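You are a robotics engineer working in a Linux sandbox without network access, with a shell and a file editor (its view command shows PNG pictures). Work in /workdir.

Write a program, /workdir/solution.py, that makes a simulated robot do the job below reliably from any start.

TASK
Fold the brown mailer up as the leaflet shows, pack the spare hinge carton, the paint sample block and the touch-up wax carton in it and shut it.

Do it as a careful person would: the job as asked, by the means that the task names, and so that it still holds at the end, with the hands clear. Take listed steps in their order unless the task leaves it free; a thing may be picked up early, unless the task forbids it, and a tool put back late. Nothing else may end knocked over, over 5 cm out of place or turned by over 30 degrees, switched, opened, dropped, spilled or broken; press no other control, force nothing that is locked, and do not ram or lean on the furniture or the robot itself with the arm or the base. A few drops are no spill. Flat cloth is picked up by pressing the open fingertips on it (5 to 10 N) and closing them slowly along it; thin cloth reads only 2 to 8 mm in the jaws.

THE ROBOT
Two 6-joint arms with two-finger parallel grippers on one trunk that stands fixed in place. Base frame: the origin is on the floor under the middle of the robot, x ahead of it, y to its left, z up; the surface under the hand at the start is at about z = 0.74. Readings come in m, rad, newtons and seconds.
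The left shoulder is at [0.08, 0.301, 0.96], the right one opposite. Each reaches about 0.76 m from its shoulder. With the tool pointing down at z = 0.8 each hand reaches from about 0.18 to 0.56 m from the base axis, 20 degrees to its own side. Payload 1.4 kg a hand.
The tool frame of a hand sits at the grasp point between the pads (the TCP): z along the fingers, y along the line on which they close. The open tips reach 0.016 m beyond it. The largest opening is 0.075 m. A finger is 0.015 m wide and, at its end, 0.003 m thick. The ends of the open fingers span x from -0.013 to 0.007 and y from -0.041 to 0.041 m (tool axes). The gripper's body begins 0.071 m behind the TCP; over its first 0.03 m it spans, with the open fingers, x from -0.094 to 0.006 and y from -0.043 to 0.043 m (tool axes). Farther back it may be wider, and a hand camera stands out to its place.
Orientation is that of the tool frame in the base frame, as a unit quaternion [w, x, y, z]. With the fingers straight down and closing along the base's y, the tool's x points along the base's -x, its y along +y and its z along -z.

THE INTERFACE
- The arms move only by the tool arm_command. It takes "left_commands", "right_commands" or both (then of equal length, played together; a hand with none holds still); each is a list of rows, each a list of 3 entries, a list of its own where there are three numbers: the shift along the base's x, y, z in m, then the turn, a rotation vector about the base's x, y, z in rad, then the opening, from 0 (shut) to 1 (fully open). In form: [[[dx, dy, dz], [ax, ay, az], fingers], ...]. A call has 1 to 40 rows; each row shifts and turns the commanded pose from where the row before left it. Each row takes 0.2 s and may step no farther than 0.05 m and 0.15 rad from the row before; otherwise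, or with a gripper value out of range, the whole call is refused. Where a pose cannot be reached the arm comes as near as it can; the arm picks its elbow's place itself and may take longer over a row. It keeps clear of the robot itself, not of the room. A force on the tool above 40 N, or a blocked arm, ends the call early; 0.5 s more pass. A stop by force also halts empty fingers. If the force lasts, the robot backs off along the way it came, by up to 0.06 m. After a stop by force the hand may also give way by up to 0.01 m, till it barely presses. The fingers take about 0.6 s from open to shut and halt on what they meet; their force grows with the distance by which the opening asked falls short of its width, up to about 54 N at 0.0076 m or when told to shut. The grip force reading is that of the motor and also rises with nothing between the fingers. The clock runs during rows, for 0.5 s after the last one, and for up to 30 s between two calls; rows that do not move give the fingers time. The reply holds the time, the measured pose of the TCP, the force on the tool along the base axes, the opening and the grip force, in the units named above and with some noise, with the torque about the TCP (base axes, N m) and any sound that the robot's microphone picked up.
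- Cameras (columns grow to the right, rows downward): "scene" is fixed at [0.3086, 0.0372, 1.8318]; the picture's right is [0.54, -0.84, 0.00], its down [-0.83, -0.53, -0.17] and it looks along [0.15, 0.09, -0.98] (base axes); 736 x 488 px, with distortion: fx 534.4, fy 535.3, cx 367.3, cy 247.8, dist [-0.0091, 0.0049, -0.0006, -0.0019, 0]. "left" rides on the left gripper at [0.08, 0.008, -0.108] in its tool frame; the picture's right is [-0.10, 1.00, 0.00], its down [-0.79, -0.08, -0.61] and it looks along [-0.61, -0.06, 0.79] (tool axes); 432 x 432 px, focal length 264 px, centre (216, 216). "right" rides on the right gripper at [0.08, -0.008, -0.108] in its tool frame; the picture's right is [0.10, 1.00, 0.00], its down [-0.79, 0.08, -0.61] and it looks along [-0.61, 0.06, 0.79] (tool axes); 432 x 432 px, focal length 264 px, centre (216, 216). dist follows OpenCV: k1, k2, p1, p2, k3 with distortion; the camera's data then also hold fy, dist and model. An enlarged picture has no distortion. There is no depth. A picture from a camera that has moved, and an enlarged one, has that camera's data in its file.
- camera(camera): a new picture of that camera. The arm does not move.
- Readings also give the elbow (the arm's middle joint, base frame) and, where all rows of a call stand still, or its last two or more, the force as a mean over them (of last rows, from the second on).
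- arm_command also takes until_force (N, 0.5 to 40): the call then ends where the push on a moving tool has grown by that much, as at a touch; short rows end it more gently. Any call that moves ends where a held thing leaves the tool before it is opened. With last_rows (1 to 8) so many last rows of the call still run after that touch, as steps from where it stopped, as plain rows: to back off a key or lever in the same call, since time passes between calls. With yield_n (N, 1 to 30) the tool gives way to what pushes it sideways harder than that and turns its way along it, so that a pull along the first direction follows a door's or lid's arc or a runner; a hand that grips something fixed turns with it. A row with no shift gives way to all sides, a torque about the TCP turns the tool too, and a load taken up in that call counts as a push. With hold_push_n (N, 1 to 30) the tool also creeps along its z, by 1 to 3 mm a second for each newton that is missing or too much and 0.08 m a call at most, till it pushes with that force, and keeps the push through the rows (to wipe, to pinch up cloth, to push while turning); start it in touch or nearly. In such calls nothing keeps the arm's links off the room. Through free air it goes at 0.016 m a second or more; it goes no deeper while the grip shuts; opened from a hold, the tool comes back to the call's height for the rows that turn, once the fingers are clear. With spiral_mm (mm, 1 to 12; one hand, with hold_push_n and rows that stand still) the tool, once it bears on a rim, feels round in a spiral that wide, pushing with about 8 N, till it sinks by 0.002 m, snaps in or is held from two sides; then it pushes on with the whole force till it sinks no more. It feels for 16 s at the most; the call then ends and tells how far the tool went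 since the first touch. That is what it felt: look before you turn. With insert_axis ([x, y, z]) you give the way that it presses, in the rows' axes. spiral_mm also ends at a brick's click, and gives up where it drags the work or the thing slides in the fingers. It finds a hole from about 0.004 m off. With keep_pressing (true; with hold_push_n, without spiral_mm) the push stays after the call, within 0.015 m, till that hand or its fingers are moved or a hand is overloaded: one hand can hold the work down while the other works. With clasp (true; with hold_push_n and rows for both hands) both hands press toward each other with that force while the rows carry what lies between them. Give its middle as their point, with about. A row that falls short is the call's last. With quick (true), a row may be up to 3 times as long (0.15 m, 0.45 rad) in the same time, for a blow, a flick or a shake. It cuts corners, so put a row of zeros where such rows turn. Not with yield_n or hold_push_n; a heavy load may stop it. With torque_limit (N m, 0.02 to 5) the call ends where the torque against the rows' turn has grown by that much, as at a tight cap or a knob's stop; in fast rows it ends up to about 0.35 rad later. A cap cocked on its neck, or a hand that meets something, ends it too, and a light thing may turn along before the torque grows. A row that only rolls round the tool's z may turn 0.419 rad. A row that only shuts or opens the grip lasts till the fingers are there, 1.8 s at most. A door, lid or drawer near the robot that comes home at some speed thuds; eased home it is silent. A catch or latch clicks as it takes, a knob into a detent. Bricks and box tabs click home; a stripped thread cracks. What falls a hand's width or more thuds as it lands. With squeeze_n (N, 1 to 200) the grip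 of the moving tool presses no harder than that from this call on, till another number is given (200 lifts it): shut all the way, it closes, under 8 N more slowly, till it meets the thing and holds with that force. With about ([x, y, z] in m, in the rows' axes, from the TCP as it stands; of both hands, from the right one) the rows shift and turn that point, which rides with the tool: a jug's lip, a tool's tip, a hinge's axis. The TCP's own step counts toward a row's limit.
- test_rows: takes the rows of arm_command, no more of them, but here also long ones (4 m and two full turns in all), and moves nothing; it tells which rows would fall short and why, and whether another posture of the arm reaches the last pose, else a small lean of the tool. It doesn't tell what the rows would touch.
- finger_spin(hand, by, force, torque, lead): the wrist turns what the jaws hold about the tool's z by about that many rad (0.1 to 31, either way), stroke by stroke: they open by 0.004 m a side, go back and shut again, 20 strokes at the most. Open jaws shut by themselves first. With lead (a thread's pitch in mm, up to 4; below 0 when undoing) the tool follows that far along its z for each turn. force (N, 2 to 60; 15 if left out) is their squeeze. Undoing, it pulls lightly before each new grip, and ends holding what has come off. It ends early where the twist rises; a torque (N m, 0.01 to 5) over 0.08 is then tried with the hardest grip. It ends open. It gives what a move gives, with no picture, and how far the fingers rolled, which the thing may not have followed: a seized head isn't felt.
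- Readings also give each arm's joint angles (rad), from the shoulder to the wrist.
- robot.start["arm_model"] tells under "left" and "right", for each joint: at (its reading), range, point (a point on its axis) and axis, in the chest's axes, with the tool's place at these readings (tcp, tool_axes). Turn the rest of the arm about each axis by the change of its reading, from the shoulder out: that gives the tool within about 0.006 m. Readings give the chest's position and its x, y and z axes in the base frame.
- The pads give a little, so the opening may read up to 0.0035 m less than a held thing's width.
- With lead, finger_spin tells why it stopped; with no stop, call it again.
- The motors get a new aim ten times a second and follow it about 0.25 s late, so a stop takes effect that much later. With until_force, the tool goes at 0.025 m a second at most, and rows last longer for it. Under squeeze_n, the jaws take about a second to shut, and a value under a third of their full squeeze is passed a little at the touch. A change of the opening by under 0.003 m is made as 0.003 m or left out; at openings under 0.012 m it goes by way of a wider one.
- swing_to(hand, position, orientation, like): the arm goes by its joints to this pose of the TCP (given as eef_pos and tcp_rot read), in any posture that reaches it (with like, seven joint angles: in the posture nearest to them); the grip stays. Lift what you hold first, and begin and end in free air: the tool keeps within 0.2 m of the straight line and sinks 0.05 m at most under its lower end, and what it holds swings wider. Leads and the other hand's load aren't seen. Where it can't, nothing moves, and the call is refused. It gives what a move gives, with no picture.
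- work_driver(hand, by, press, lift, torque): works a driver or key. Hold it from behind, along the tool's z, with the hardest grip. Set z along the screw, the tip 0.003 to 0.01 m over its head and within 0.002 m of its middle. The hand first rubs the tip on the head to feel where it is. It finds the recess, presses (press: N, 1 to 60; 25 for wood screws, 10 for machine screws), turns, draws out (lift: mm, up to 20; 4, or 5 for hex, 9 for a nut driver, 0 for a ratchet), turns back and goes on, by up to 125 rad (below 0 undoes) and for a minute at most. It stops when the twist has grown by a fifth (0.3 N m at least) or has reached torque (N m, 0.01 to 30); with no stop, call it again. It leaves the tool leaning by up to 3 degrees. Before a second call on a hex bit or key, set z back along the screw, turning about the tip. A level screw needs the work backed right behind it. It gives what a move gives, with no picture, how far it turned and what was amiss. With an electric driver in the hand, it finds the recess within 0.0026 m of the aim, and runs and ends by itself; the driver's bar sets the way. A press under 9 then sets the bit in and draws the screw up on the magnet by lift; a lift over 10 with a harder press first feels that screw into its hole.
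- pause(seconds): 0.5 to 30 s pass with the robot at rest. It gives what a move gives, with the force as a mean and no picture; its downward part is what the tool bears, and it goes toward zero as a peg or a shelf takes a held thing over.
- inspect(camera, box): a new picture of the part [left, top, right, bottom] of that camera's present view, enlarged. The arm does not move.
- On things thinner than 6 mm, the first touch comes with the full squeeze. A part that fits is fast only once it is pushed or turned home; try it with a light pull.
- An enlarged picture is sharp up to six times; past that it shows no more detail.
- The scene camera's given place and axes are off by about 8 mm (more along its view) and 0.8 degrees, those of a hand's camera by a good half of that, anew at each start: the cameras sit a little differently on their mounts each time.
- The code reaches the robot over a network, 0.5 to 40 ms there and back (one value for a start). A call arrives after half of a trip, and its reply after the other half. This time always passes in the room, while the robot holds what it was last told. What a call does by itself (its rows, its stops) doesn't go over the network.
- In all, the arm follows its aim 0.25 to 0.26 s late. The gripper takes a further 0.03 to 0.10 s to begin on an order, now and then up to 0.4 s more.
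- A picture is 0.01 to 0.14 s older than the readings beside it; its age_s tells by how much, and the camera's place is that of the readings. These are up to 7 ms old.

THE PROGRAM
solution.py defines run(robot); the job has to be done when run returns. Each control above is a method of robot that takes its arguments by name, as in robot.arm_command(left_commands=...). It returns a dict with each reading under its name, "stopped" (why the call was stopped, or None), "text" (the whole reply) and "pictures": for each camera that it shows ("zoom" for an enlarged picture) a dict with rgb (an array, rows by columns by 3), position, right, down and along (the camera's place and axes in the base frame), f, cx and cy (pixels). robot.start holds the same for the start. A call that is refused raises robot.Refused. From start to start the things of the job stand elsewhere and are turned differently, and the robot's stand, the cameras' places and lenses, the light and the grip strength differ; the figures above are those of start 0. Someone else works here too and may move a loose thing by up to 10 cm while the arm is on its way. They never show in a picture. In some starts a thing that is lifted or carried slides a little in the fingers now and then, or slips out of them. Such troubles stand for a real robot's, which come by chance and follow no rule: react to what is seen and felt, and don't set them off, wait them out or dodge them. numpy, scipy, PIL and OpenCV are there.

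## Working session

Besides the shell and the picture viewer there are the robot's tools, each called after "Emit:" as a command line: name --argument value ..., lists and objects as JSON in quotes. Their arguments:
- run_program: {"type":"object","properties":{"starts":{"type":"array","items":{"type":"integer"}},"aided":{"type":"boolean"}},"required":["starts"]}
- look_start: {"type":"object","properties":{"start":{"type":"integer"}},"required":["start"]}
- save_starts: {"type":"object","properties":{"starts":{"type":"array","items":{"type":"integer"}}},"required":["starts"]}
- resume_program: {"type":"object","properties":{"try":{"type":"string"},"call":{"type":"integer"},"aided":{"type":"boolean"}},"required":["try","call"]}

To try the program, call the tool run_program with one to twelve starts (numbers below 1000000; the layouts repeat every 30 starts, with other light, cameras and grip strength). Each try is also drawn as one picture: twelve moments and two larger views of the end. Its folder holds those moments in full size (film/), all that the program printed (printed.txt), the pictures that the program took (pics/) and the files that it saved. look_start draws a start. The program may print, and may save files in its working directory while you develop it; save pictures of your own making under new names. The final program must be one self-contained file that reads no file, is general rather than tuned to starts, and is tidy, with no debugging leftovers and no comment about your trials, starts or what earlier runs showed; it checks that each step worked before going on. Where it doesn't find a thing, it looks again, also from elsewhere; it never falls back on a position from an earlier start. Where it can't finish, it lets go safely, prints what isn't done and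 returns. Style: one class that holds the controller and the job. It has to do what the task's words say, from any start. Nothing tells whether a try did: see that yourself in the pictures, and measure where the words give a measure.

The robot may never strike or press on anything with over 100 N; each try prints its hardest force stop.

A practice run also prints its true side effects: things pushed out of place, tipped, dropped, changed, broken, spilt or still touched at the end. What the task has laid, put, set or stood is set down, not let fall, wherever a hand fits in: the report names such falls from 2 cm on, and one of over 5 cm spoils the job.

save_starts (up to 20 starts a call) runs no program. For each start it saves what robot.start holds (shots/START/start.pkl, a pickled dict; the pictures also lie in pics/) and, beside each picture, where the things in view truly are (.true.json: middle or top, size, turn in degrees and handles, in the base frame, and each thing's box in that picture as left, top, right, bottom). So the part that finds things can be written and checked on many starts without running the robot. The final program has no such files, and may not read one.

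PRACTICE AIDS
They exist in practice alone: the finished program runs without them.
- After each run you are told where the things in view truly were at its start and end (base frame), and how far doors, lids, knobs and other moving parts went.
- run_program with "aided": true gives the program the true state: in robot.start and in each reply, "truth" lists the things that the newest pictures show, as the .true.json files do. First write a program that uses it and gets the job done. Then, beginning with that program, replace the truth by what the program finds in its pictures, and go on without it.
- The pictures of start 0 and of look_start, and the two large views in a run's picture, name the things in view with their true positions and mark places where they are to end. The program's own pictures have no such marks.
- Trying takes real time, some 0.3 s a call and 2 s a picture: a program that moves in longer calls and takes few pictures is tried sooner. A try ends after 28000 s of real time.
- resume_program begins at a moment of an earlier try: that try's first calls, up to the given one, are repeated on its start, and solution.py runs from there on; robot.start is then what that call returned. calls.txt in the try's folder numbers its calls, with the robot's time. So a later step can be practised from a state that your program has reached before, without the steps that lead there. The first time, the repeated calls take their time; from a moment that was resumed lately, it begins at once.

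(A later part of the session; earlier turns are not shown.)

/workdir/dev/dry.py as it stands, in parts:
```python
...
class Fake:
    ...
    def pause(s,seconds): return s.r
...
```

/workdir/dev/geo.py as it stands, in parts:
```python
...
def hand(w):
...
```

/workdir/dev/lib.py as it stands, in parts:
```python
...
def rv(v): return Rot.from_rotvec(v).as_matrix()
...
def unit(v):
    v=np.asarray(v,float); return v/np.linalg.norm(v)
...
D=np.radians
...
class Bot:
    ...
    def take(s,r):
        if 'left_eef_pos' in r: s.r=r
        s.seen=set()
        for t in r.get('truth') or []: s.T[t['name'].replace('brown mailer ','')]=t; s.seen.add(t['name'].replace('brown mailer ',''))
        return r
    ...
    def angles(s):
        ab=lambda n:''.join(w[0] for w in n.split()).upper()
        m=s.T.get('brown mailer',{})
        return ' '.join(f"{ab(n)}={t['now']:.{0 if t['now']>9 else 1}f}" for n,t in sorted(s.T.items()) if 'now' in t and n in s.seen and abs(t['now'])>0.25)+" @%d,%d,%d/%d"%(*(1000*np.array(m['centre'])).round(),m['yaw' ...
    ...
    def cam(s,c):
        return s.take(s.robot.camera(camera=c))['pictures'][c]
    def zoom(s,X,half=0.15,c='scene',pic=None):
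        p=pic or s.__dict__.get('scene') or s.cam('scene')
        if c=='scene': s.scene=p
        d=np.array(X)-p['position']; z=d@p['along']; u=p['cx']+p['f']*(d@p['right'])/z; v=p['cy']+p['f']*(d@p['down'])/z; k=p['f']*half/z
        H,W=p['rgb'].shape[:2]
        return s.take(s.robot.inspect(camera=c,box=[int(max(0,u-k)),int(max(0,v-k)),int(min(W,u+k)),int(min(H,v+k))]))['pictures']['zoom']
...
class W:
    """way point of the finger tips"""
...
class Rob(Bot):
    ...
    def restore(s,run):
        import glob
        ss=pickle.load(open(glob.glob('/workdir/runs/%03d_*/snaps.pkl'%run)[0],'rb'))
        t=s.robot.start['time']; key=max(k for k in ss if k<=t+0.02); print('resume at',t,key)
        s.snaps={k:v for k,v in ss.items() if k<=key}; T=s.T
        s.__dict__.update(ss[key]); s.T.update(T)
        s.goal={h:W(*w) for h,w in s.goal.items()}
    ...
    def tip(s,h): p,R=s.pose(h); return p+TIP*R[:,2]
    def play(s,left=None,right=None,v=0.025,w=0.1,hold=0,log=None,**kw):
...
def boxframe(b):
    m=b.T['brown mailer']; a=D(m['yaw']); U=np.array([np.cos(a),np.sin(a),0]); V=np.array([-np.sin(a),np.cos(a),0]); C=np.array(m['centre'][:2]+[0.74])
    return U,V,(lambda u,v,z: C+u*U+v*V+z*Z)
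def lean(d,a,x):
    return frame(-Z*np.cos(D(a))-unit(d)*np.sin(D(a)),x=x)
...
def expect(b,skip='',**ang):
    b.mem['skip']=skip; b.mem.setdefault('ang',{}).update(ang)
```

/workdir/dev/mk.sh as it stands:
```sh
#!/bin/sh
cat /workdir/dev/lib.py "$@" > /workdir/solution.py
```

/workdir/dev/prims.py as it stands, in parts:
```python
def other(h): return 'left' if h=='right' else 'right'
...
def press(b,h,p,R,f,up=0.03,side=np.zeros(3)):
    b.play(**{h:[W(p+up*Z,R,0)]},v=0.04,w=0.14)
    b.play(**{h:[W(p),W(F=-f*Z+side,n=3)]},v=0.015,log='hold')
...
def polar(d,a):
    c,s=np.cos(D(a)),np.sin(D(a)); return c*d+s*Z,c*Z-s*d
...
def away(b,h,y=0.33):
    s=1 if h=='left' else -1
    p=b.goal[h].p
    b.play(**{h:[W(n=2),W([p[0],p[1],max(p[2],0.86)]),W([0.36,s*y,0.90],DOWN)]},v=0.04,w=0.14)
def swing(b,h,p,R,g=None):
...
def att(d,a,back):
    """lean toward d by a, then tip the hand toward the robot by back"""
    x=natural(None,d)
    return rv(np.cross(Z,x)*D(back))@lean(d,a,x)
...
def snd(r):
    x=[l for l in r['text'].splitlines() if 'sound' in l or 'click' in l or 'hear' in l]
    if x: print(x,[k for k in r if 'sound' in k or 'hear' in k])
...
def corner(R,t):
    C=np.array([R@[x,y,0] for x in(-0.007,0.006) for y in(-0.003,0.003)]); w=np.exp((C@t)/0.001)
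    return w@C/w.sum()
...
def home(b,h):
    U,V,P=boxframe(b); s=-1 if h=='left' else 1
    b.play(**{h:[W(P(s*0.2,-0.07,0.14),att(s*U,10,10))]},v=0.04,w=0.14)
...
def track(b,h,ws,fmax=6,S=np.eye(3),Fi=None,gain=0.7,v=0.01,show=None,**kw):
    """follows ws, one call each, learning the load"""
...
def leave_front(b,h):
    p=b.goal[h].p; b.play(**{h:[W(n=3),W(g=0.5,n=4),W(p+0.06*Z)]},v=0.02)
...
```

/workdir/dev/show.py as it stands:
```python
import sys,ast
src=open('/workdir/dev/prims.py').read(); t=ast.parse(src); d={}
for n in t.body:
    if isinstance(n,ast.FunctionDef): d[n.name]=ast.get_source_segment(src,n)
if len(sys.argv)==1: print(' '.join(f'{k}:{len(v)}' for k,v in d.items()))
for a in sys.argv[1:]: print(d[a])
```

```bash
cd /workdir
cat >> dev/prims.py <<'E'
def fold_flat(b,h,rad=0.042,side=20):
    U,V,P=boxframe(b); s=-1 if h=='left' else 1; d=s*U; La=b.T['lid']['now']; I=np.interp
    H=P(s*0.025,0.0625,0.0663); R0=lean(d,side,d); show=['tuck flap','lid']
    def Q(f,T,gap=0):
        l=I(f,[86,130],[La,-5]); ah=I(f,[86,130],[8,4]); R=rv(U*D(ah))@R0; y=rv(U*D(ah))@V
        e=rv(U*D(l))@Z; r=rv(U*D(l+f))@Z; n=np.cross(r,U); K=0.12*e+rad*r
        w=min(0.07,rad*np.sin(D(l+f-ah))+I(f,[100,135],[0.024,0.012]))
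        return W(H+K+(0.003+gap)*n+y*(w/2+0.0015),R,w/0.075,F=-T*unit(K))
    expect(b,'TF'); w=Q(86,0,0.02)
    swing(b,h,w.p+0.02*Z,w.R,w.g); Fi=track(b,h,[w,w],v=0.02); expect(b,'TF L RLW LLW')
    track(b,h,[Q(f,min(7,(f-86)/5)) for f in(86,95,105,115,125,135,145)],Fi=Fi,fmax=5,gain=0.6,show=show); b.cam(h)
    b.play(**{h:[W(H+0.078*Z-0.002*V,R0,g=0,n=6)]},squeeze_n=25,hold=2,log='pinch'); b.cam(h); print(b.angles())
    b.mem['grip']=(H,R0); expect(b,'TF L RLW LLW',TF=170,L=0)
def shut2(b,h,top=73):
    U,V,P=boxframe(b); s=-1 if h=='left' else 1; d=s*U; o=other(h); I=np.interp; H,R0=b.mem['grip']; show=['tuck flap','lid','left lid wing','right lid wing']
    def G(l,g=0,out=0,T=0):
        Q=rv(U*D(l)); R=Q@R0; return W(H+Q@(0.078*Z-0.002*V)-out*R[:,2],R,g,F=-T*Z)
    def A(L,T,gap=0):
        e,t=polar(-V,90-L); R=att(-d,35,0)
        return W(P(0,0.0625,0.0663)-0.035*d+0.085*e+(0.003+gap)*t-corner(R,-t),R,0,F=-T*t)
    leave_front(b,o); home(b,o)
    track(b,h,[G(l,T=3) for l in(10,20,30,40,50,58,66,top,top)],fmax=4,gain=0.5,show=show); b.cam(h); expect(b,'TF L RLW LLW',TF=170,L=top)
    w=A(top,0,0.02); swing(b,o,w.p+0.03*Z-0.02*d,w.R,0); Fi=track(b,o,[w,w]); b.play(**{o:W(A(top,2).p,F=Fi-2*Z)},v=0.01,hold=2,log='on'); b.cam(o)
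    b.play(**{h:[G(top,0.3),W(n=2),G(top,0.4,0.03),G(top,0.4,0.08)]},v=0.015,log='off'); b.cam(h)
    for L,f in((76,3),(82,6),(88,8),(90,12),(90,20)):
        snd(b.play(**{o:A(L,f)},v=0.008,hold=2,log='press'))
    b.cam(h)
    b.play(**{o:[W(n=4),A(90,0,0.06)]},v=0.01,hold=3,log='off'); b.cam(h)
E
cat > dev/l2.py <<'E'
def main(robot):
    b=Rob(robot); b.restore(106); U,V,P=boxframe(b); L,R='left','right'
    fold_flat(b,R); shut2(b,R)
    away(b,L); b.take(robot.pause(seconds=20))
    b.cam('scene'); b.zoom(P(0,0,0.03),0.25); print(b.angles())
E
sh dev/mk.sh dev/prims.py dev/l2.py; python3 dev/dry.py 16 745.9
```

```text
3
lines;
IKswing right 0.014295749187040982 [ 0.516   1.1289  0.0349  1.5359  1.3412 -1.0256] [ 0.5228 -0.0321  0.9794]
halted
| last: ['IKswing righ', 'halted']
```

```bash
cd /workdir; python3 - <<'E'
import re
s=open('dev/prims.py').read()
s=s.replace("ah=I(f,[86,130],[8,4]); R=rv(U*D(ah))@R0; y=rv(U*D(ah))@V","ah=I(f,[86,130],[18,6]); R=rv(U*D(ah))@R0; y=rv(U*D(ah))@V")
s=s.replace("def fold_flat(b,h,rad=0.042,side=20):","def fold_flat(b,h,rad=0.042,side=27):")
open('dev/prims.py','w').write(s)
E
sh dev/mk.sh dev/prims.py dev/l2.py; python3 dev/dry.py 16 745.9
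```

```text
24
lines;
IK~ leave_front:784 l.tip/FW=1@1 l.fing/FW=0@1 l.fing/LWT=5@1 l.fing/LIW=5@1 l.plate/FW=0@1 of 10
IKtight off right -0.01 3
IK off right 0.014 [ 1.1508  0.6091  2.8835 -1.5359  2.2222 -1.2254] [ 0.3221 -0.0649  0.848 ] [ 0.8599  0.4391 -0.2605]
halted
| last: ['IK off right', 'halted']
```

```bash
cd /workdir; python3 - <<'E'
s=open('dev/prims.py').read()
s=s.replace("""    def G(l,g=0,out=0,T=0):
        Q=rv(U*D(l)); R=Q@R0; return W(H+Q@(0.078*Z-0.002*V)-out*R[:,2],R,g,F=-T*Z)""","""    def G(l,g=0,out=0,T=0,up=0):
        Q=rv(U*D(l)); R=Q@R0; return W(H+Q@(0.078*Z-0.002*V)-out*R[:,2],rv(-U*D(up))@R,g,F=-T*Z)""")
s=s.replace("G(top,0.4,0.03),G(top,0.4,0.08)]","G(top,0.4,0.03,up=5),G(top,0.4,0.06,up=20),G(top,0.4,0.085,up=45)]")
open('dev/prims.py','w').write(s)
E
sh dev/mk.sh dev/prims.py dev/l2.py; python3 dev/dry.py 16 745.9
```

```text
31
lines;
IK~ leave_front:784 l.tip/FW=1@1 l.fing/FW=0@1 l.fing/LWT=5@1 l.fing/LIW=5@1 l.plate/FW=0@1 of 10
IKtight off right 0.04 3
IK~ off r.fing/FW=6@1 of 13
| last: ['off[788.2] l', ' @404,-5,742']
```

Emit:
resume_program --try "106_start16" --call 380 --aided true

```text
start 16: the program ran to its end; ended at 767 s after 16 calls; force stops 0; side effects: spares lid is still touched; spares flap is still touched; picture: runs/108_start16/film.png
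truly, at the start (base frame, m): brown mailer middle [0.429, -0.071, 0.741], turned 0.0 degrees; spare hinge carton middle [0.408, 0.501, 0.75], turned -63.0 degrees; brown mailer inside top [0.429, -0.067, 0.743], turned 0.0 degrees; paint sample block middle [0.252, 0.528, 0.748], turned -93.0 degrees; touch-up wax carton middle [0.399, -0.301, 0.749], turned 15.0 degrees; brown mailer left wall top middle [0.257, -0.071, 0.741], turned to 0.0 degrees (shut 90.0, open 0.0); brown mailer left outer wall middle [0.293, -0.071, 0.741], turned to 0.0 degrees (shut 90.0, open 0.0); brown mailer left inner wall middle [0.222, -0.071, 0.741], turned to 0.0 degrees (shut 90.0, open 0.0); brown mailer left back ear middle [0.301, 0.021, 0.741], turned to 0.0 degrees (shut 90.0, open 0.0); brown mailer left front ear middle [0.302, -0.164, 0.741], turned to -0.0 degrees (shut 90.0, open 0.0); brown mailer back wall middle [0.429, 0.023, 0.741], turned to -0.0 degrees (shut 90.0, open 0.0); brown mailer left lid wing middle [0.312, 0.116, 0.741], turned to 0.0 degrees (shut 90.0, open 0.0); brown mailer front wall middle [0.429, -0.165, 0.741], turned to 0.0 degrees (shut 90.0, open 0.0); brown mailer lid middle [0.429, 0.115, 0.741], turned to -0.0 degrees (shut 90.0, open 0.0); brown mailer right outer wall middle [0.565, -0.071, 0.741], turned to 0.0 degrees (shut 90.0, open 0.0); brown mailer right back ear middle [0.556, 0.022, 0.741], turned to 0.0 degrees (shut 90.0, open 0.0)
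truly, at the end (base frame, m): brown mailer middle [0.364, 0.013, 0.741], turned -95.0 degrees; spare hinge carton middle [0.36, -0.043, 0.753], turned -178.0 degrees; brown mailer inside top [0.367, 0.012, 0.743], turned -95.0 degrees; paint sample block middle [0.371, 0.07, 0.751], turned 173.0 degrees; touch-up wax carton middle [0.297, -0.364, 0.749], turned 9.0 degrees; brown mailer tuck flap middle [0.453, 0.005, 0.945], turned to 44.3 degrees (shut 90.0, open 0.0); brown mailer right lid wing middle [0.414, -0.086, 0.872], turned to 85.4 degrees (shut 90.0, open 0.0); brown mailer lid middle [0.444, 0.005, 0.863], turned to -21.6 degrees (shut 90.0, open 0.0); brown mailer left wall top middle [0.372, 0.112, 0.806], turned to 93.4 degrees (shut 90.0, open 0.0); brown mailer right wall top middle [0.355, -0.087, 0.806], turned to 93.0 degrees (shut 90.0, open 0.0); brown mailer back wall middle [0.424, 0.007, 0.774], turned to 91.2 degrees (shut 90.0, open 0.0); brown mailer left lid wing middle [0.43, 0.101, 0.872], turned to 84.9 degrees (shut 90.0, open 0.0); brown mailer left outer wall middle [0.373, 0.116, 0.774], turned to 89.6 degrees (shut 90.0, open 0.0); brown mailer left inner wall middle [0.372, 0.109, 0.774], turned to 86.0 degrees (shut 90.0, open 0.0); brown mailer right inner wall middle [0.355, -0.083, 0.774], turned to 86.4 degrees (shut 90.0, open 0.0); brown mailer right outer wall middle [0.354, -0.09, 0.774], turned to 89.6 degrees (shut 90.0, open 0.0)
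truly, parts that move: brown mailer left wall top turns from 90 (shut) to 0 (open) degrees: 0 at the start, 0 to 93.4 on the way, 93.4 at the end; brown mailer left outer wall turns from 90 (shut) to 0 (open) degrees: 0 at the start, 0 to 89.6 on the way, 89.6 at the end; brown mailer left inner wall turns from 90 (shut) to 0 (open) degrees: 0 at the start, 0 to 86 on the way, 86 at the end; brown mailer left back ear turns from 90 (shut) to 0 (open) degrees: 0 at the start, 0 to 89.6 on the way, 89.6 at the end; brown mailer left front ear turns from 90 (shut) to 0 (open) degrees: -0 at the start, -0 to 89.6 on the way, 89.5 at the end; brown mailer back wall turns from 90 (shut) to 0 (open) degrees: -0 at the start, -0 to 91.2 on the way, 91.2 at the end; brown mailer left lid wing turns from 90 (shut) to 0 (open) degrees: 0 at the start, 0 to 85 on the way, 84.9 at the end; brown mailer front wall turns from 90 (shut) to 0 (open) degrees: 0 at the start, 0 to 90 on the way, 90 at the end
resume at 745.9 745.9
   [5 2 7] [ 0.9 -0.9  1.2] 91 -26
   [4 3 4] [ 0.7 -0.9 -1.2] 102 -20
   [ 1  1 -5] [ 0.7 -1.2 -3.3] 124 -15
   [ -8  -7 -16] [ 0.8 -1.6 -4.2] 122 -19
   [  0  -9 -12] [ 1.4 -1.5 -3.3] 88 -17
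   [ 5 -9 -4] [ 0.9 -1.2 -1.8] 88 -17
   [ 8 -8  1] [ 0.  -0.5 -1.9] 90 -20
pinch[758.9] r: e[17 -7 13] F[-3 -5  3] w55.3 BW=91 FW=89 LFE=90 LIW=86 LLW=85 LOW=90 LWT=93 L=-22.6 RLW=86 RWT=93 TF=88 @404,-5,741/-91
BW=91 FW=89 LFE=90 LIW=86 LLW=85 LOW=90 LWT=93 L=-22.6 RLW=86 RWT=93 TF=88 @404,-5,741/-91
blocked [-0.0079 -0.005  -0.0234] BW=91 FW=90 LFE=90 LIW=86 LLW=85 LOW=90 LWT=93 L=-21.6 RIW=86 RLW=85 RWT=93 TF=44 @364,13,741/-95
halted
```

```bash
cd /workdir; ls runs/108_start16 runs/108_start16/pics; python3 dev/mont.py 108 'pics/*right.png' 2 500 || cat dev/mont.py
```

```text
runs/108_start16:
calls.txt
film
film.png
pics
printed.txt
snaps.pkl
solution.py

runs/108_start16/pics:
457_right.json
457_right.png
459_right.json
459_right.png
import sys,glob
from PIL import Image,ImageDraw
# mont.py run pattern [cols] [width] [first] [last]
run=sorted(glob.glob('/workdir/runs/%03d_*'%int(sys.argv[1].split('_')[0])+(sys.argv[1].split('_')[1] if '_' in sys.argv[1] else '')))[0]
pats=sys.argv[2].split(',')
fs=sorted(f for p in pats for f in glob.glob(f'{run}/pics/*{p}*.png') if not f.split('/')[-1].startswith('000'))
cols=int(sys.argv[3]) if len(sys.argv)>3 else 3
w=int(sys.argv[4]) if len(sys.argv)>4 else 480
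if len(sys.argv)>5: fs=fs[int(sys.argv[5]):int(sys.argv[6]) if len(sys.argv)>6 else None]
ims=[Image.open(f).convert('RGB') for f in fs]
ims=[im.crop(((im.width-im.height)//2,0,(im.width+im.height)//2,im.height)) if 'zoom' in f else im for im,f in zip(ims,fs)]
ims=[im.resize((w,w*im.height//im.width),Image.LANCZOS) for im in ims]
h=max(im.height for im in ims)
W=Image.new('RGB',(w*cols,h*((len(ims)+cols-1)//cols)))
for i,(im,f) in enumerate(zip(ims,fs)):
    im=im.point(lambda v:min(255,int(255*(v/200)**0.85)))
    ImageDraw.Draw(im).text((3,3),f.split('/')[-1][:-4],fill=(255,255,0)); W.paste(im,((i%cols)*w,(i//cols)*h))
W.save('/tmp/a.png'); print(len(fs),W.size)Traceback (most recent call last):
  File "/workdir/dev/mont.py", line 13, in <module>
    h=max(im.height for im in ims)
ValueError: max() iterable argument is empty
```

View /workdir/runs/108_start16/film.png

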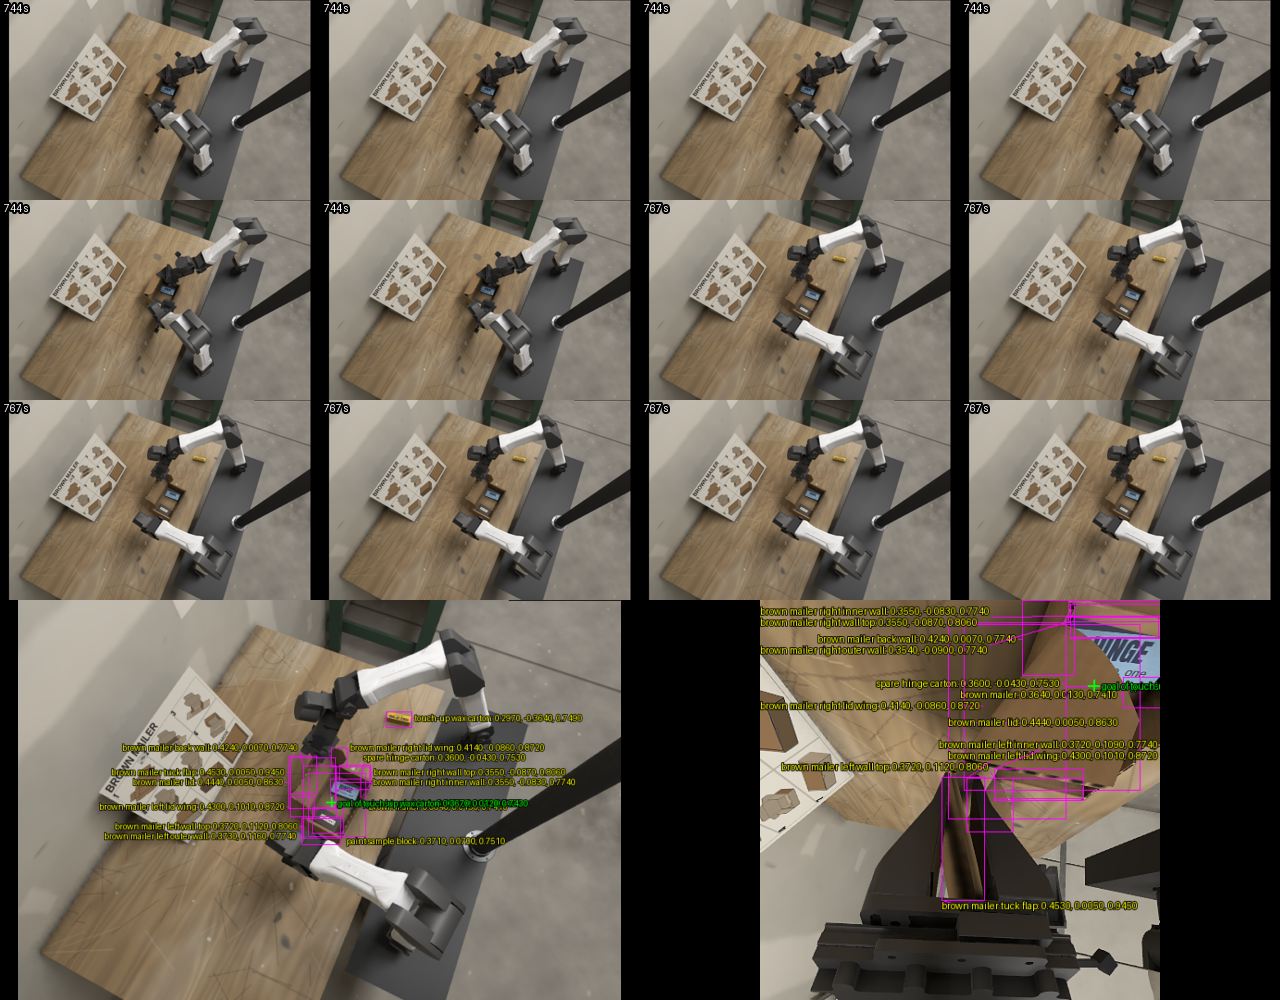

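```bash
cd /workdir; python3 - <<'E'
s=open('dev/prims.py').read()
s=s.replace("def fold_flat(b,h,rad=0.042,side=27):","def fold_flat(b,h,rad=0.03,side=27):")
s=s.replace("l=I(f,[86,130],[La,-5]); ah=I(f,[86,130],[18,6])","l=I(f,[86,130],[La,La+10]); ah=I(f,[86,130],[18,4])")
s=s.replace("K+(0.003+gap)*n+y*(w/2+0.0015)","K+(0.005+gap)*n+y*(w/2+0.0015)")
s=s.replace("[Q(f,min(7,(f-86)/5)) for f in(86,95,105,115,125,135,145)],Fi=Fi,fmax=5,gain=0.6,show=show); b.cam(h)\n","""[Q(f,min(4,(f-86)/10)) for f in(86,98,110,122,134,146,155)],Fi=Fi,fmax=5,gain=0.5,show=show); b.cam(h)
    w=b.goal[h]; b.play(**{h:[W(w.p-0.006*Z,g=0,n=6)]},squeeze_n=15,hold=2,log='pinch')
""")
open('dev/prims.py','w').write(s)
E
sh dev/mk.sh dev/prims.py dev/l2.py; python3 dev/dry.py 16 745.9
```

```text
32
lines;
IK~ leave_front:784 l.tip/FW=1@1 l.fing/FW=0@1 l.fing/LWT=5@1 l.fing/LIW=5@1 l.plate/FW=0@1 of 10
IKtight off right 0.04 3
IK~ off r.fing/FW=6@1 of 13
| last: ['off[789.3] l', ' @404,-5,742']
```

Emit:
resume_program --try "106_start16" --call 380 --aided true

```text
start 16: the program ran to its end; ended at 775 s after 24 calls; force stops 0; side effects: spares lid is still touched; spares flap is still touched; picture: runs/109_start16/film.png
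truly, at the start (base frame, m): brown mailer middle [0.429, -0.071, 0.741], turned 0.0 degrees; spare hinge carton middle [0.408, 0.501, 0.75], turned -63.0 degrees; brown mailer inside top [0.429, -0.067, 0.743], turned 0.0 degrees; paint sample block middle [0.252, 0.528, 0.748], turned -93.0 degrees; touch-up wax carton middle [0.399, -0.301, 0.749], turned 15.0 degrees; brown mailer left wall top middle [0.257, -0.071, 0.741], turned to 0.0 degrees (shut 90.0, open 0.0); brown mailer left outer wall middle [0.293, -0.071, 0.741], turned to 0.0 degrees (shut 90.0, open 0.0); brown mailer left inner wall middle [0.222, -0.071, 0.741], turned to 0.0 degrees (shut 90.0, open 0.0); brown mailer left back ear middle [0.301, 0.021, 0.741], turned to 0.0 degrees (shut 90.0, open 0.0); brown mailer left front ear middle [0.302, -0.164, 0.741], turned to -0.0 degrees (shut 90.0, open 0.0); brown mailer back wall middle [0.429, 0.023, 0.741], turned to -0.0 degrees (shut 90.0, open 0.0); brown mailer left lid wing middle [0.312, 0.116, 0.741], turned to 0.0 degrees (shut 90.0, open 0.0); brown mailer front wall middle [0.429, -0.165, 0.741], turned to 0.0 degrees (shut 90.0, open 0.0); brown mailer lid middle [0.429, 0.115, 0.741], turned to -0.0 degrees (shut 90.0, open 0.0); brown mailer right outer wall middle [0.565, -0.071, 0.741], turned to 0.0 degrees (shut 90.0, open 0.0); brown mailer right back ear middle [0.556, 0.022, 0.741], turned to 0.0 degrees (shut 90.0, open 0.0)
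truly, at the end (base frame, m): brown mailer middle [0.42, 0.0, 0.747], turned -91.0 degrees; spare hinge carton middle [0.419, -0.055, 0.759], turned -175.0 degrees; paint sample block middle [0.441, 0.057, 0.755], turned 177.0 degrees; touch-up wax carton middle [0.297, -0.364, 0.749], turned 9.0 degrees; brown mailer tuck flap middle [0.4, 0.0, 0.822], turned to 172.0 degrees (shut 90.0, open 0.0); brown mailer lid middle [0.431, 0.0, 0.819], turned to 84.4 degrees (shut 90.0, open 0.0); brown mailer right lid wing middle [0.423, -0.093, 0.796], turned to 88.9 degrees (shut 90.0, open 0.0); brown mailer right wall top middle [0.424, -0.1, 0.812], turned to 93.0 degrees (shut 90.0, open 0.0); brown mailer front wall middle [0.362, 0.001, 0.785], turned to 90.2 degrees (shut 90.0, open 0.0); brown mailer right outer wall middle [0.421, -0.104, 0.78], turned to 89.6 degrees (shut 90.0, open 0.0); brown mailer back wall middle [0.485, -0.002, 0.774], turned to 88.1 degrees (shut 90.0, open 0.0); brown mailer left lid wing middle [0.427, 0.092, 0.796], turned to 88.9 degrees (shut 90.0, open 0.0); brown mailer left wall top middle [0.428, 0.1, 0.812], turned to 93.4 degrees (shut 90.0, open 0.0); brown mailer left inner wall middle [0.425, 0.096, 0.78], turned to 86.0 degrees (shut 90.0, open 0.0); brown mailer left outer wall middle [0.425, 0.103, 0.78], turned to 89.6 degrees (shut 90.0, open 0.0); leaflet middle [0.825, 0.1, 0.873], turned -90.0 degrees
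truly, parts that move: brown mailer left wall top turns from 90 (shut) to 0 (open) degrees: 0 at the start, 0 to 93.4 on the way, 93.4 at the end; brown mailer left outer wall turns from 90 (shut) to 0 (open) degrees: 0 at the start, 0 to 89.6 on the way, 89.6 at the end; brown mailer left inner wall turns from 90 (shut) to 0 (open) degrees: 0 at the start, 0 to 86 on the way, 86 at the end; brown mailer left back ear turns from 90 (shut) to 0 (open) degrees: 0 at the start, 0 to 89.6 on the way, 89.6 at the end; brown mailer left front ear turns from 90 (shut) to 0 (open) degrees: -0 at the start, -0 to 89.5 on the way, 89.5 at the end; brown mailer back wall turns from 90 (shut) to 0 (open) degrees: -0 at the start, -0 to 91.2 on the way, 88.1 at the end; brown mailer left lid wing turns from 90 (shut) to 0 (open) degrees: 0 at the start, 0 to 88.9 on the way, 88.9 at the end; brown mailer front wall turns from 90 (shut) to 0 (open) degrees: 0 at the start, 0 to 90.2 on the way, 90.2 at the end
resume at 745.9 745.9
   [6 2 7] [ 0.9 -0.6  1.3] 89 -28
   [5 2 7] [ 0.5 -0.6 -0.3] 98 -24
   [6 3 3] [ 0.3 -0.6 -2. ] 116 -22
   [1 2 0] [-0.1 -0.8 -3.2] 128 -19
   [-8 -1 -7] [-0.2 -1.  -3.5] 137 -18
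   [-8 -1 -7] [-0.  -1.1 -2.8] 146 -18
   [-8 -2 -6] [ 0.2 -1.2 -2.1] 150 -18
pinch[758.9] r: e[-15   0  -3] F[1 0 6] w8.7 BW=90 FW=89 LIW=86 LLW=85 LOW=90 LWT=93 L=-8.2 RIW=86 RLW=86 RWT=93 TF=172 @404,-5,741/-91
pinch[761.1] r: e[ 2  3 12] F[5 0 6] w7.1 BW=91 FW=89 LIW=86 LLW=85 LOW=90 LWT=93 L=-2.8 RIW=86 RLW=86 RWT=93 TF=172 @404,-5,741/-91
BW=91 FW=89 LIW=86 LLW=85 LOW=90 LWT=93 L=-2.8 RIW=86 RLW=86 RWT=93 TF=172 @404,-5,741/-91
   [ 0  3 14] [ 0.  0. -3.] 172 7 85 86
   [-2  4 17] [ 0.9  0.5 -5.4] 172 17 85 86
   [ 4  5 18] [ 3.1  1.6 -7. ] 172 41 87 87
   [ 6  6 16] [ 3.5  1.9 -7. ] 172 59 88 88
   [8 6 9] [ 3.6  1.8 -7. ] 172 79 89 89
   [1 5 9] [ 1.6  0.9 -6.2] 172 83 89 89
   [1 4 9] [ 3.5  1.5 -7. ] 172 84 89 89
NOTE {'right hand out of reach, approached as far as the arm can': "row 2 (row 2: the arm would meet the robot's body; short by 0.006 m and 0.052 rad)"}
STOP None
halted
```

```bash
cd /workdir; python3 dev/mont.py 109 right 3 430
```

```text
2 (1290, 430)
```

View /tmp/a.png

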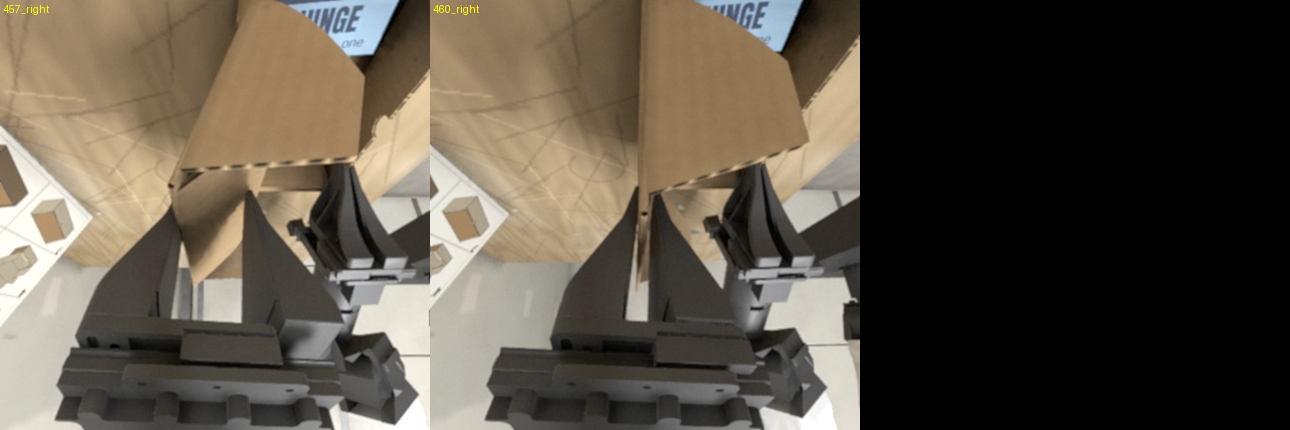

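View /workdir/runs/109_start16/film.png

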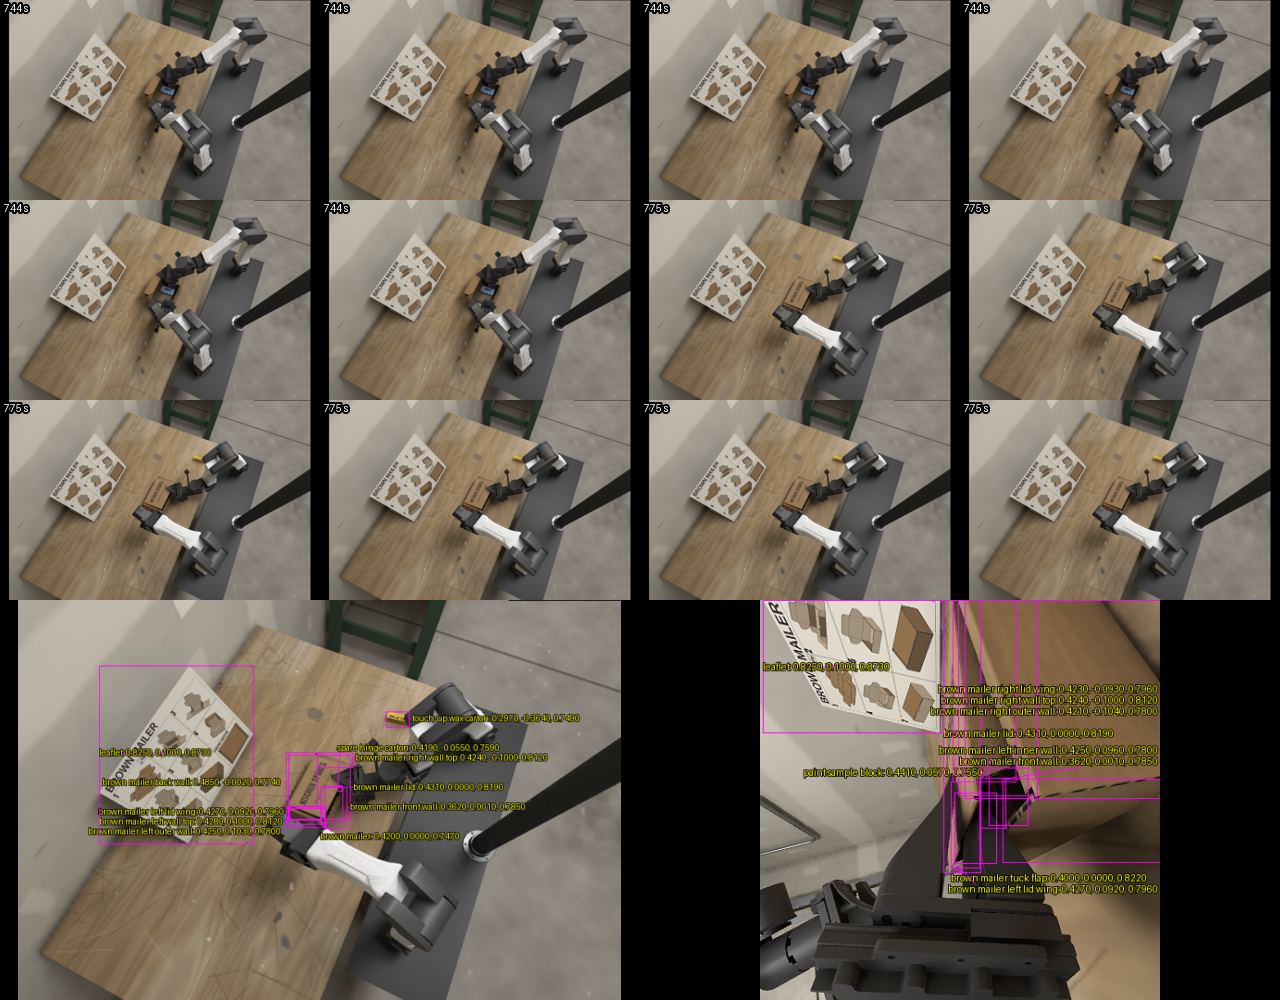

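```bash
cd /workdir
python3 - <<'E'
s=open('dev/prims.py').read()
s=s.replace("""    b.play(**{h:[W(H+0.078*Z-0.002*V,R0,g=0,n=6)]},squeeze_n=25,hold=2,log='pinch'); b.cam(h); print(b.angles())
    b.mem['grip']=(H,R0);""","""    rad=np.linalg.norm(np.cross(U,b.tip(h)-H))
    b.play(**{h:[W(H+rad*Z,R0,g=0,n=4)]},squeeze_n=25,hold=2,log='pinch'); print(rad,b.angles())
    b.mem['grip']=(H,R0,rad);""")
s=s.replace("def shut2(b,h,top=73):","def shut2(b,h,top=62):").replace("H,R0=b.mem['grip']","H,R0,rad=b.mem['grip']")
s=s.replace("return W(H+Q@(0.078*Z-0.002*V)-out*R[:,2],rv(-U*D(up))@R,g,F=-T*Z)","return W(H+Q@(rad*Z)-out*R[:,2],rv(-U*D(up))@R,g,F=-T*Z)")
s=s.replace("[G(l,T=3) for l in(10,20,30,40,50,58,66,top,top)],fmax=4,gain=0.5,show=show); b.cam(h)","[G(l,T=1.5) for l in(10,20,30,40,48,55,top,top)],fmax=2,gain=0.3,show=show); b.cam(h); print(b.angles()); La=b.T['lid']['now']")
s=s.replace("w=A(top,0,0.02); swing(b,o,w.p+0.03*Z-0.02*d,w.R,0); Fi=track(b,o,[w,w]); b.play(**{o:W(A(top,2).p,F=Fi-2*Z)}","w=A(La,0,0.02); swing(b,o,w.p+0.03*Z-0.02*d,w.R,0); Fi=track(b,o,[w,w]); b.play(**{o:W(A(La,2).p,F=Fi-2*Z)}")
open('dev/prims.py','w').write(s)
E
sh dev/mk.sh dev/prims.py dev/l2.py; python3 dev/dry.py 16 745.9
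```

```text
23
lines;
IK~ leave_front:784 l.tip/FW=1@1 l.fing/FW=0@1 l.fing/LWT=5@1 l.fing/LIW=5@1 l.plate/FW=0@1 of 10
IKswing left 0.011245700499111779 [0.2766 1.1558 0.442  1.3485 0.983  0.3233] [0.5311 0.0493 0.9018]
halted
| last: ['IKswing left', 'halted']
```

Emit:
resume_program --try "106_start16" --call 380 --aided true

```text
start 16: the program ran to its end; ended at 815 s after 44 calls; force stops 0; side effects: none; picture: runs/110_start16/film.png
truly, at the start (base frame, m): brown mailer middle [0.429, -0.071, 0.741], turned 0.0 degrees; spare hinge carton middle [0.408, 0.501, 0.75], turned -63.0 degrees; brown mailer inside top [0.429, -0.067, 0.743], turned 0.0 degrees; paint sample block middle [0.252, 0.528, 0.748], turned -93.0 degrees; touch-up wax carton middle [0.399, -0.301, 0.749], turned 15.0 degrees; brown mailer left wall top middle [0.257, -0.071, 0.741], turned to 0.0 degrees (shut 90.0, open 0.0); brown mailer left outer wall middle [0.293, -0.071, 0.741], turned to 0.0 degrees (shut 90.0, open 0.0); brown mailer left inner wall middle [0.222, -0.071, 0.741], turned to 0.0 degrees (shut 90.0, open 0.0); brown mailer left back ear middle [0.301, 0.021, 0.741], turned to 0.0 degrees (shut 90.0, open 0.0); brown mailer left front ear middle [0.302, -0.164, 0.741], turned to -0.0 degrees (shut 90.0, open 0.0); brown mailer back wall middle [0.429, 0.023, 0.741], turned to -0.0 degrees (shut 90.0, open 0.0); brown mailer left lid wing middle [0.312, 0.116, 0.741], turned to 0.0 degrees (shut 90.0, open 0.0); brown mailer front wall middle [0.429, -0.165, 0.741], turned to 0.0 degrees (shut 90.0, open 0.0); brown mailer lid middle [0.429, 0.115, 0.741], turned to -0.0 degrees (shut 90.0, open 0.0); brown mailer right outer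 wall middle [0.565, -0.071, 0.741], turned to 0.0 degrees (shut 90.0, open 0.0); brown mailer right back ear middle [0.556, 0.022, 0.741], turned to 0.0 degrees (shut 90.0, open 0.0)
truly, at the end (base frame, m): brown mailer middle [0.415, -0.002, 0.741], turned -91.0 degrees; spare hinge carton middle [0.411, -0.057, 0.753], turned -175.0 degrees; brown mailer inside top [0.419, -0.002, 0.743], turned -91.0 degrees; paint sample block middle [0.416, 0.055, 0.751], turned 177.0 degrees; touch-up wax carton middle [0.297, -0.364, 0.749], turned 9.0 degrees; brown mailer tuck flap middle [0.362, -0.001, 0.831], turned to 104.3 degrees (shut 90.0, open 0.0); brown mailer right lid wing middle [0.408, -0.094, 0.812], turned to 88.5 degrees (shut 90.0, open 0.0); brown mailer right wall top middle [0.413, -0.102, 0.806], turned to 93.0 degrees (shut 90.0, open 0.0); brown mailer front wall middle [0.353, 0.0, 0.774], turned to 89.3 degrees (shut 90.0, open 0.0); brown mailer lid middle [0.421, -0.002, 0.833], turned to 62.7 degrees (shut 90.0, open 0.0); brown mailer right inner wall middle [0.413, -0.098, 0.774], turned to 86.4 degrees (shut 90.0, open 0.0); brown mailer right outer wall middle [0.412, -0.105, 0.774], turned to 89.6 degrees (shut 90.0, open 0.0); brown mailer back wall middle [0.476, -0.003, 0.774], turned to 91.2 degrees (shut 90.0, open 0.0); brown mailer left lid wing middle [0.412, 0.091, 0.812], turned to 88.5 degrees (shut 90.0, open 0.0); brown mailer left wall top middle [0.417, 0.098, 0.806], turned to 93.4 degrees (shut 90.0, open 0.0); brown mailer left front ear middle [0.383, 0.099, 0.773], turned to 89.5 degrees (shut 90.0, open 0.0)
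truly, parts that move: brown mailer left wall top turns from 90 (shut) to 0 (open) degrees: 0 at the start, 0 to 93.4 on the way, 93.4 at the end; brown mailer left outer wall turns from 90 (shut) to 0 (open) degrees: 0 at the start, 0 to 89.6 on the way, 89.6 at the end; brown mailer left inner wall turns from 90 (shut) to 0 (open) degrees: 0 at the start, 0 to 86 on the way, 86 at the end; brown mailer left back ear turns from 90 (shut) to 0 (open) degrees: 0 at the start, 0 to 89.6 on the way, 89.6 at the end; brown mailer left front ear turns from 90 (shut) to 0 (open) degrees: -0 at the start, -0 to 89.5 on the way, 89.5 at the end; brown mailer back wall turns from 90 (shut) to 0 (open) degrees: -0 at the start, -0 to 91.2 on the way, 91.2 at the end; brown mailer left lid wing turns from 90 (shut) to 0 (open) degrees: 0 at the start, 0 to 89.1 on the way, 88.5 at the end; brown mailer front wall turns from 90 (shut) to 0 (open) degrees: 0 at the start, 0 to 89.4 on the way, 89.3 at the end
resume at 745.9 745.9
   [5 2 7] [ 0.9 -0.6  1.3] 89 -27
   [5 2 7] [ 0.6 -0.6 -0.4] 98 -24
   [6 2 3] [ 0.4 -0.6 -2.1] 116 -22
   [ 1  2 -1] [ 0.  -0.7 -3.4] 129 -19
   [-1 -1 -1] [-0.1 -1.  -3.5] 132 -22
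   [1 0 0] [-0.3 -0.9 -3.4] 141 -22
   [-5 -1 -5] [-0.5 -0.9 -3.3] 152 -19
pinch[758.7] r: e[-16   0  -2] F[1 0 7] w8.0 BW=90 FW=89 LIW=86 LLW=85 LOW=90 LWT=93 L=-7.4 RIW=86 RLW=86 RWT=93 TF=172 @404,-5,741/-91
pinch[760.5] r: e[1 2 2] F[6 2 3] w7.0 BW=91 FW=89 LIW=86 LLW=85 LOW=90 LWT=93 L=-3.9 RIW=86 RLW=86 RWT=93 TF=172 @404,-5,742/-91
0.08980107085045262 BW=91 FW=89 LIW=86 LLW=85 LOW=90 LWT=93 L=-3.9 RIW=86 RLW=86 RWT=93 TF=172 @404,-5,742/-91
   [-3  3  5] [ 0.   0.  -1.5] 172 6 85 86
   [-3  4  8] [ 0.3  0.  -2. ] 172 16 85 86
   [-5  4 12] [ 1.   0.2 -3.1] 172 27 85 86
   [-3  7 13] [ 1.9  0.6 -5.1] 172 39 87 87
   [ 2 10 10] [ 1.9  0.7 -5.5] 172 50 88 88
   [0 9 9] [ 2.   0.4 -5.5] 172 58 88 88
   [-1  8  8] [ 2.   0.3 -5.5] 172 66 88 88
   [-1  8  7] [ 2.   0.2 -5.5] 172 66 88 88
BW=90 FW=89 LIW=86 LLW=88 LWT=93 L=66 RIW=86 RLW=88 ROW=90 RWT=93 TF=172 @417,2,741/-92
on[779.2] l: e[ 0  3 -4] F[0 0 2] FW=89 LIW=86 LLW=88 LOW=90 LWT=93 L=66 RIW=86 RLW=88 ROW=90 RWT=93 TF=172 @417,2,741/-92
off[782.4] r: e[ 1  5 -2] F[-2 -1  0] BW=91 FW=89 LFE=90 LIW=86 LLW=88 LOW=90 LWT=93 L=66 RIW=86 RLW=88 RWT=93 TF=104 @416,-3,741/-92
press[783.7] l: e[ 0  3 -6] F[1 0 3] BW=91 FW=89 LFE=90 LIW=86 LLW=89 LOW=90 LWT=93 L=75 RIW=86 RLW=89 RWT=93 TF=104 @415,-2,741/-91
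press[785.1] l: e[ -5   7 -17] F[1 0 3] BW=91 FW=89 LFE=90 LIW=86 LLW=89 LOW=90 LWT=93 L=87 RIW=86 RLW=89 RWT=93 TF=101 @415,-2,741/-91
press[786.5] l: e[ -1   9 -16] F[2 1 8] BW=91 FW=89 LFE=90 LIW=86 LLW=89 LOW=90 LWT=93 L=91 RIW=86 RLW=89 RWT=93 TF=97 @415,-2,741/-91
press[787.6] l: e[  0   9 -14] F[ 3  2 14] BW=91 FW=89 LFE=90 LIW=86 LLW=89 LOW=90 LWT=93 L=91 RIW=86 RLW=89 RWT=93 TF=97 @415,-2,741/-91
press[788.8] l: e[ -1  10 -16] F[ 2  1 20] BW=91 FW=89 LFE=90 LIW=86 LLW=89 LOW=90 LWT=93 L=91 RIW=86 RLW=89 RWT=93 TF=97 @415,-2,741/-91
off[792.0] l: e[ 0  4 -6] F[ 0  0 -2] FW=89 LFE=90 LIW=86 LLW=88 LOW=90 LWT=93 L=63 RIW=86 RLW=88 ROW=90 RWT=93 TF=104 @415,-2,741/-91
BW=91 FW=89 LFE=90 LLW=88 LWT=93 L=63 RIW=86 RLW=88 ROW=90 RWT=93 TF=104 @415,-2,741/-91
```

```bash
cd /workdir
cat >> dev/prims.py <<'E'
def shut3(b,h,rad=0.031,side=27,wv=0.033,top=70):
    U,V,P=boxframe(b); s=-1 if h=='left' else 1; d=s*U; o=other(h); La=b.T['lid']['now']; f0=b.T['tuck flap']['now']; I=np.interp
    H=P(s*0.025,0.0625,0.0663); R0=lean(d,side,d); show=['tuck flap','lid']
    def Q(f,T,gap=0):
        l=I(f,[86,130],[La,La+8]); ah=I(f,[86,130],[18,4]); R=rv(U*D(ah))@R0; y=rv(U*D(ah))@V
        e=rv(U*D(l))@Z; r=rv(U*D(l+f))@Z; n=np.cross(r,U); K=0.12*e+rad*r
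        w=rad*np.sin(D(l+f-ah))+I(f,[100,135],[0.024,0.014])
        return W(H+K+(0.005+gap)*n+y*(w/2+0.0015),R,w/0.075,F=-T*unit(K))
    def G(l,T=3,w=wv,out=0,up=0):
        Ql=rv(U*D(l)); R=rv(U*D(min(l,55)-up))@R0
        return W(H+Ql@(0.094*Z-(wv/2-0.002)*V)-out*R[:,2],R,w/0.075,F=-T*Z)
    def A(L,T,gap=0):
        e,t=polar(-V,90-L); R=att(-d,35,0)
        return W(P(0,0.0625,0.0663)-0.035*d+0.085*e+(0.003+gap)*t-corner(R,-t),R,0,F=-T*t)
    expect(b,'TF'); w=Q(f0,0,0.02)
    swing(b,h,w.p+0.02*Z,w.R,w.g); Fi=track(b,h,[w,w],v=0.02); expect(b,'TF L RLW LLW')
    Fi=track(b,h,[Q(f,min(4,(f-f0)/10)) for f in np.linspace(f0,128,5)],Fi=Fi,fmax=5,gain=0.5,show=show)
    Fi=track(b,h,[G(l) for l in(-5,5,15,22)],Fi=Fi,fmax=4,gain=0.4,show=show); b.cam(h)
    leave_front(b,o); home(b,o)
    Fi=track(b,h,[G(l) for l in(30,40,48,55,61,66,top,top)],Fi=Fi,fmax=3,gain=0.4,show=show); b.cam(h); print(b.angles()); La=max(60,b.T['lid']['now']); expect(b,'TF L RLW LLW',TF=120,L=La)
    w=A(La,0,0.02); swing(b,o,w.p+0.03*Z-0.02*d,w.R,0); Fi=track(b,o,[w,w]); b.play(**{o:W(A(La,2).p,F=Fi-2*Z)},v=0.01,hold=2,log='on'); b.cam(o)
    b.play(**{h:[G(top-3,0,out=0.015),G(top-3,0,out=0.04,up=10),G(top-3,0,out=0.08,up=30)]},v=0.01,log='off'); b.cam(h)
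    for L,f in((76,3),(82,6),(88,8),(90,12),(90,20)):
        snd(b.play(**{o:A(L,f)},v=0.008,hold=2,log='press'))
    b.take(b.robot.pause(seconds=12)); b.cam(h)
    b.play(**{o:[W(n=4),A(90,0,0.06)]},v=0.01,hold=3,log='off'); b.cam(h)
E
cat > dev/l2.py <<'E'
def main(robot):
    b=Rob(robot); b.restore(106); U,V,P=boxframe(b); L,R='left','right'
    shut3(b,R)
    away(b,L); b.take(robot.pause(seconds=30))
    b.cam('scene'); b.zoom(P(0,0,0.03),0.25); print(b.angles())
E
sh dev/mk.sh dev/prims.py dev/l2.py; python3 dev/dry.py 16 745.9
```

```text
31
lines;
IK~ leave_front:784 l.tip/FW=1@1 l.fing/FW=0@1 l.fing/LWT=5@1 l.fing/LIW=5@1 l.plate/FW=0@1 of 10
IK~ track:666 r.fing/FW=7@1 of 1
IK~ track:666 r.fing/FW=7@1 of 1
| last: ['off[785.8] l', ' @404,-5,742']
```

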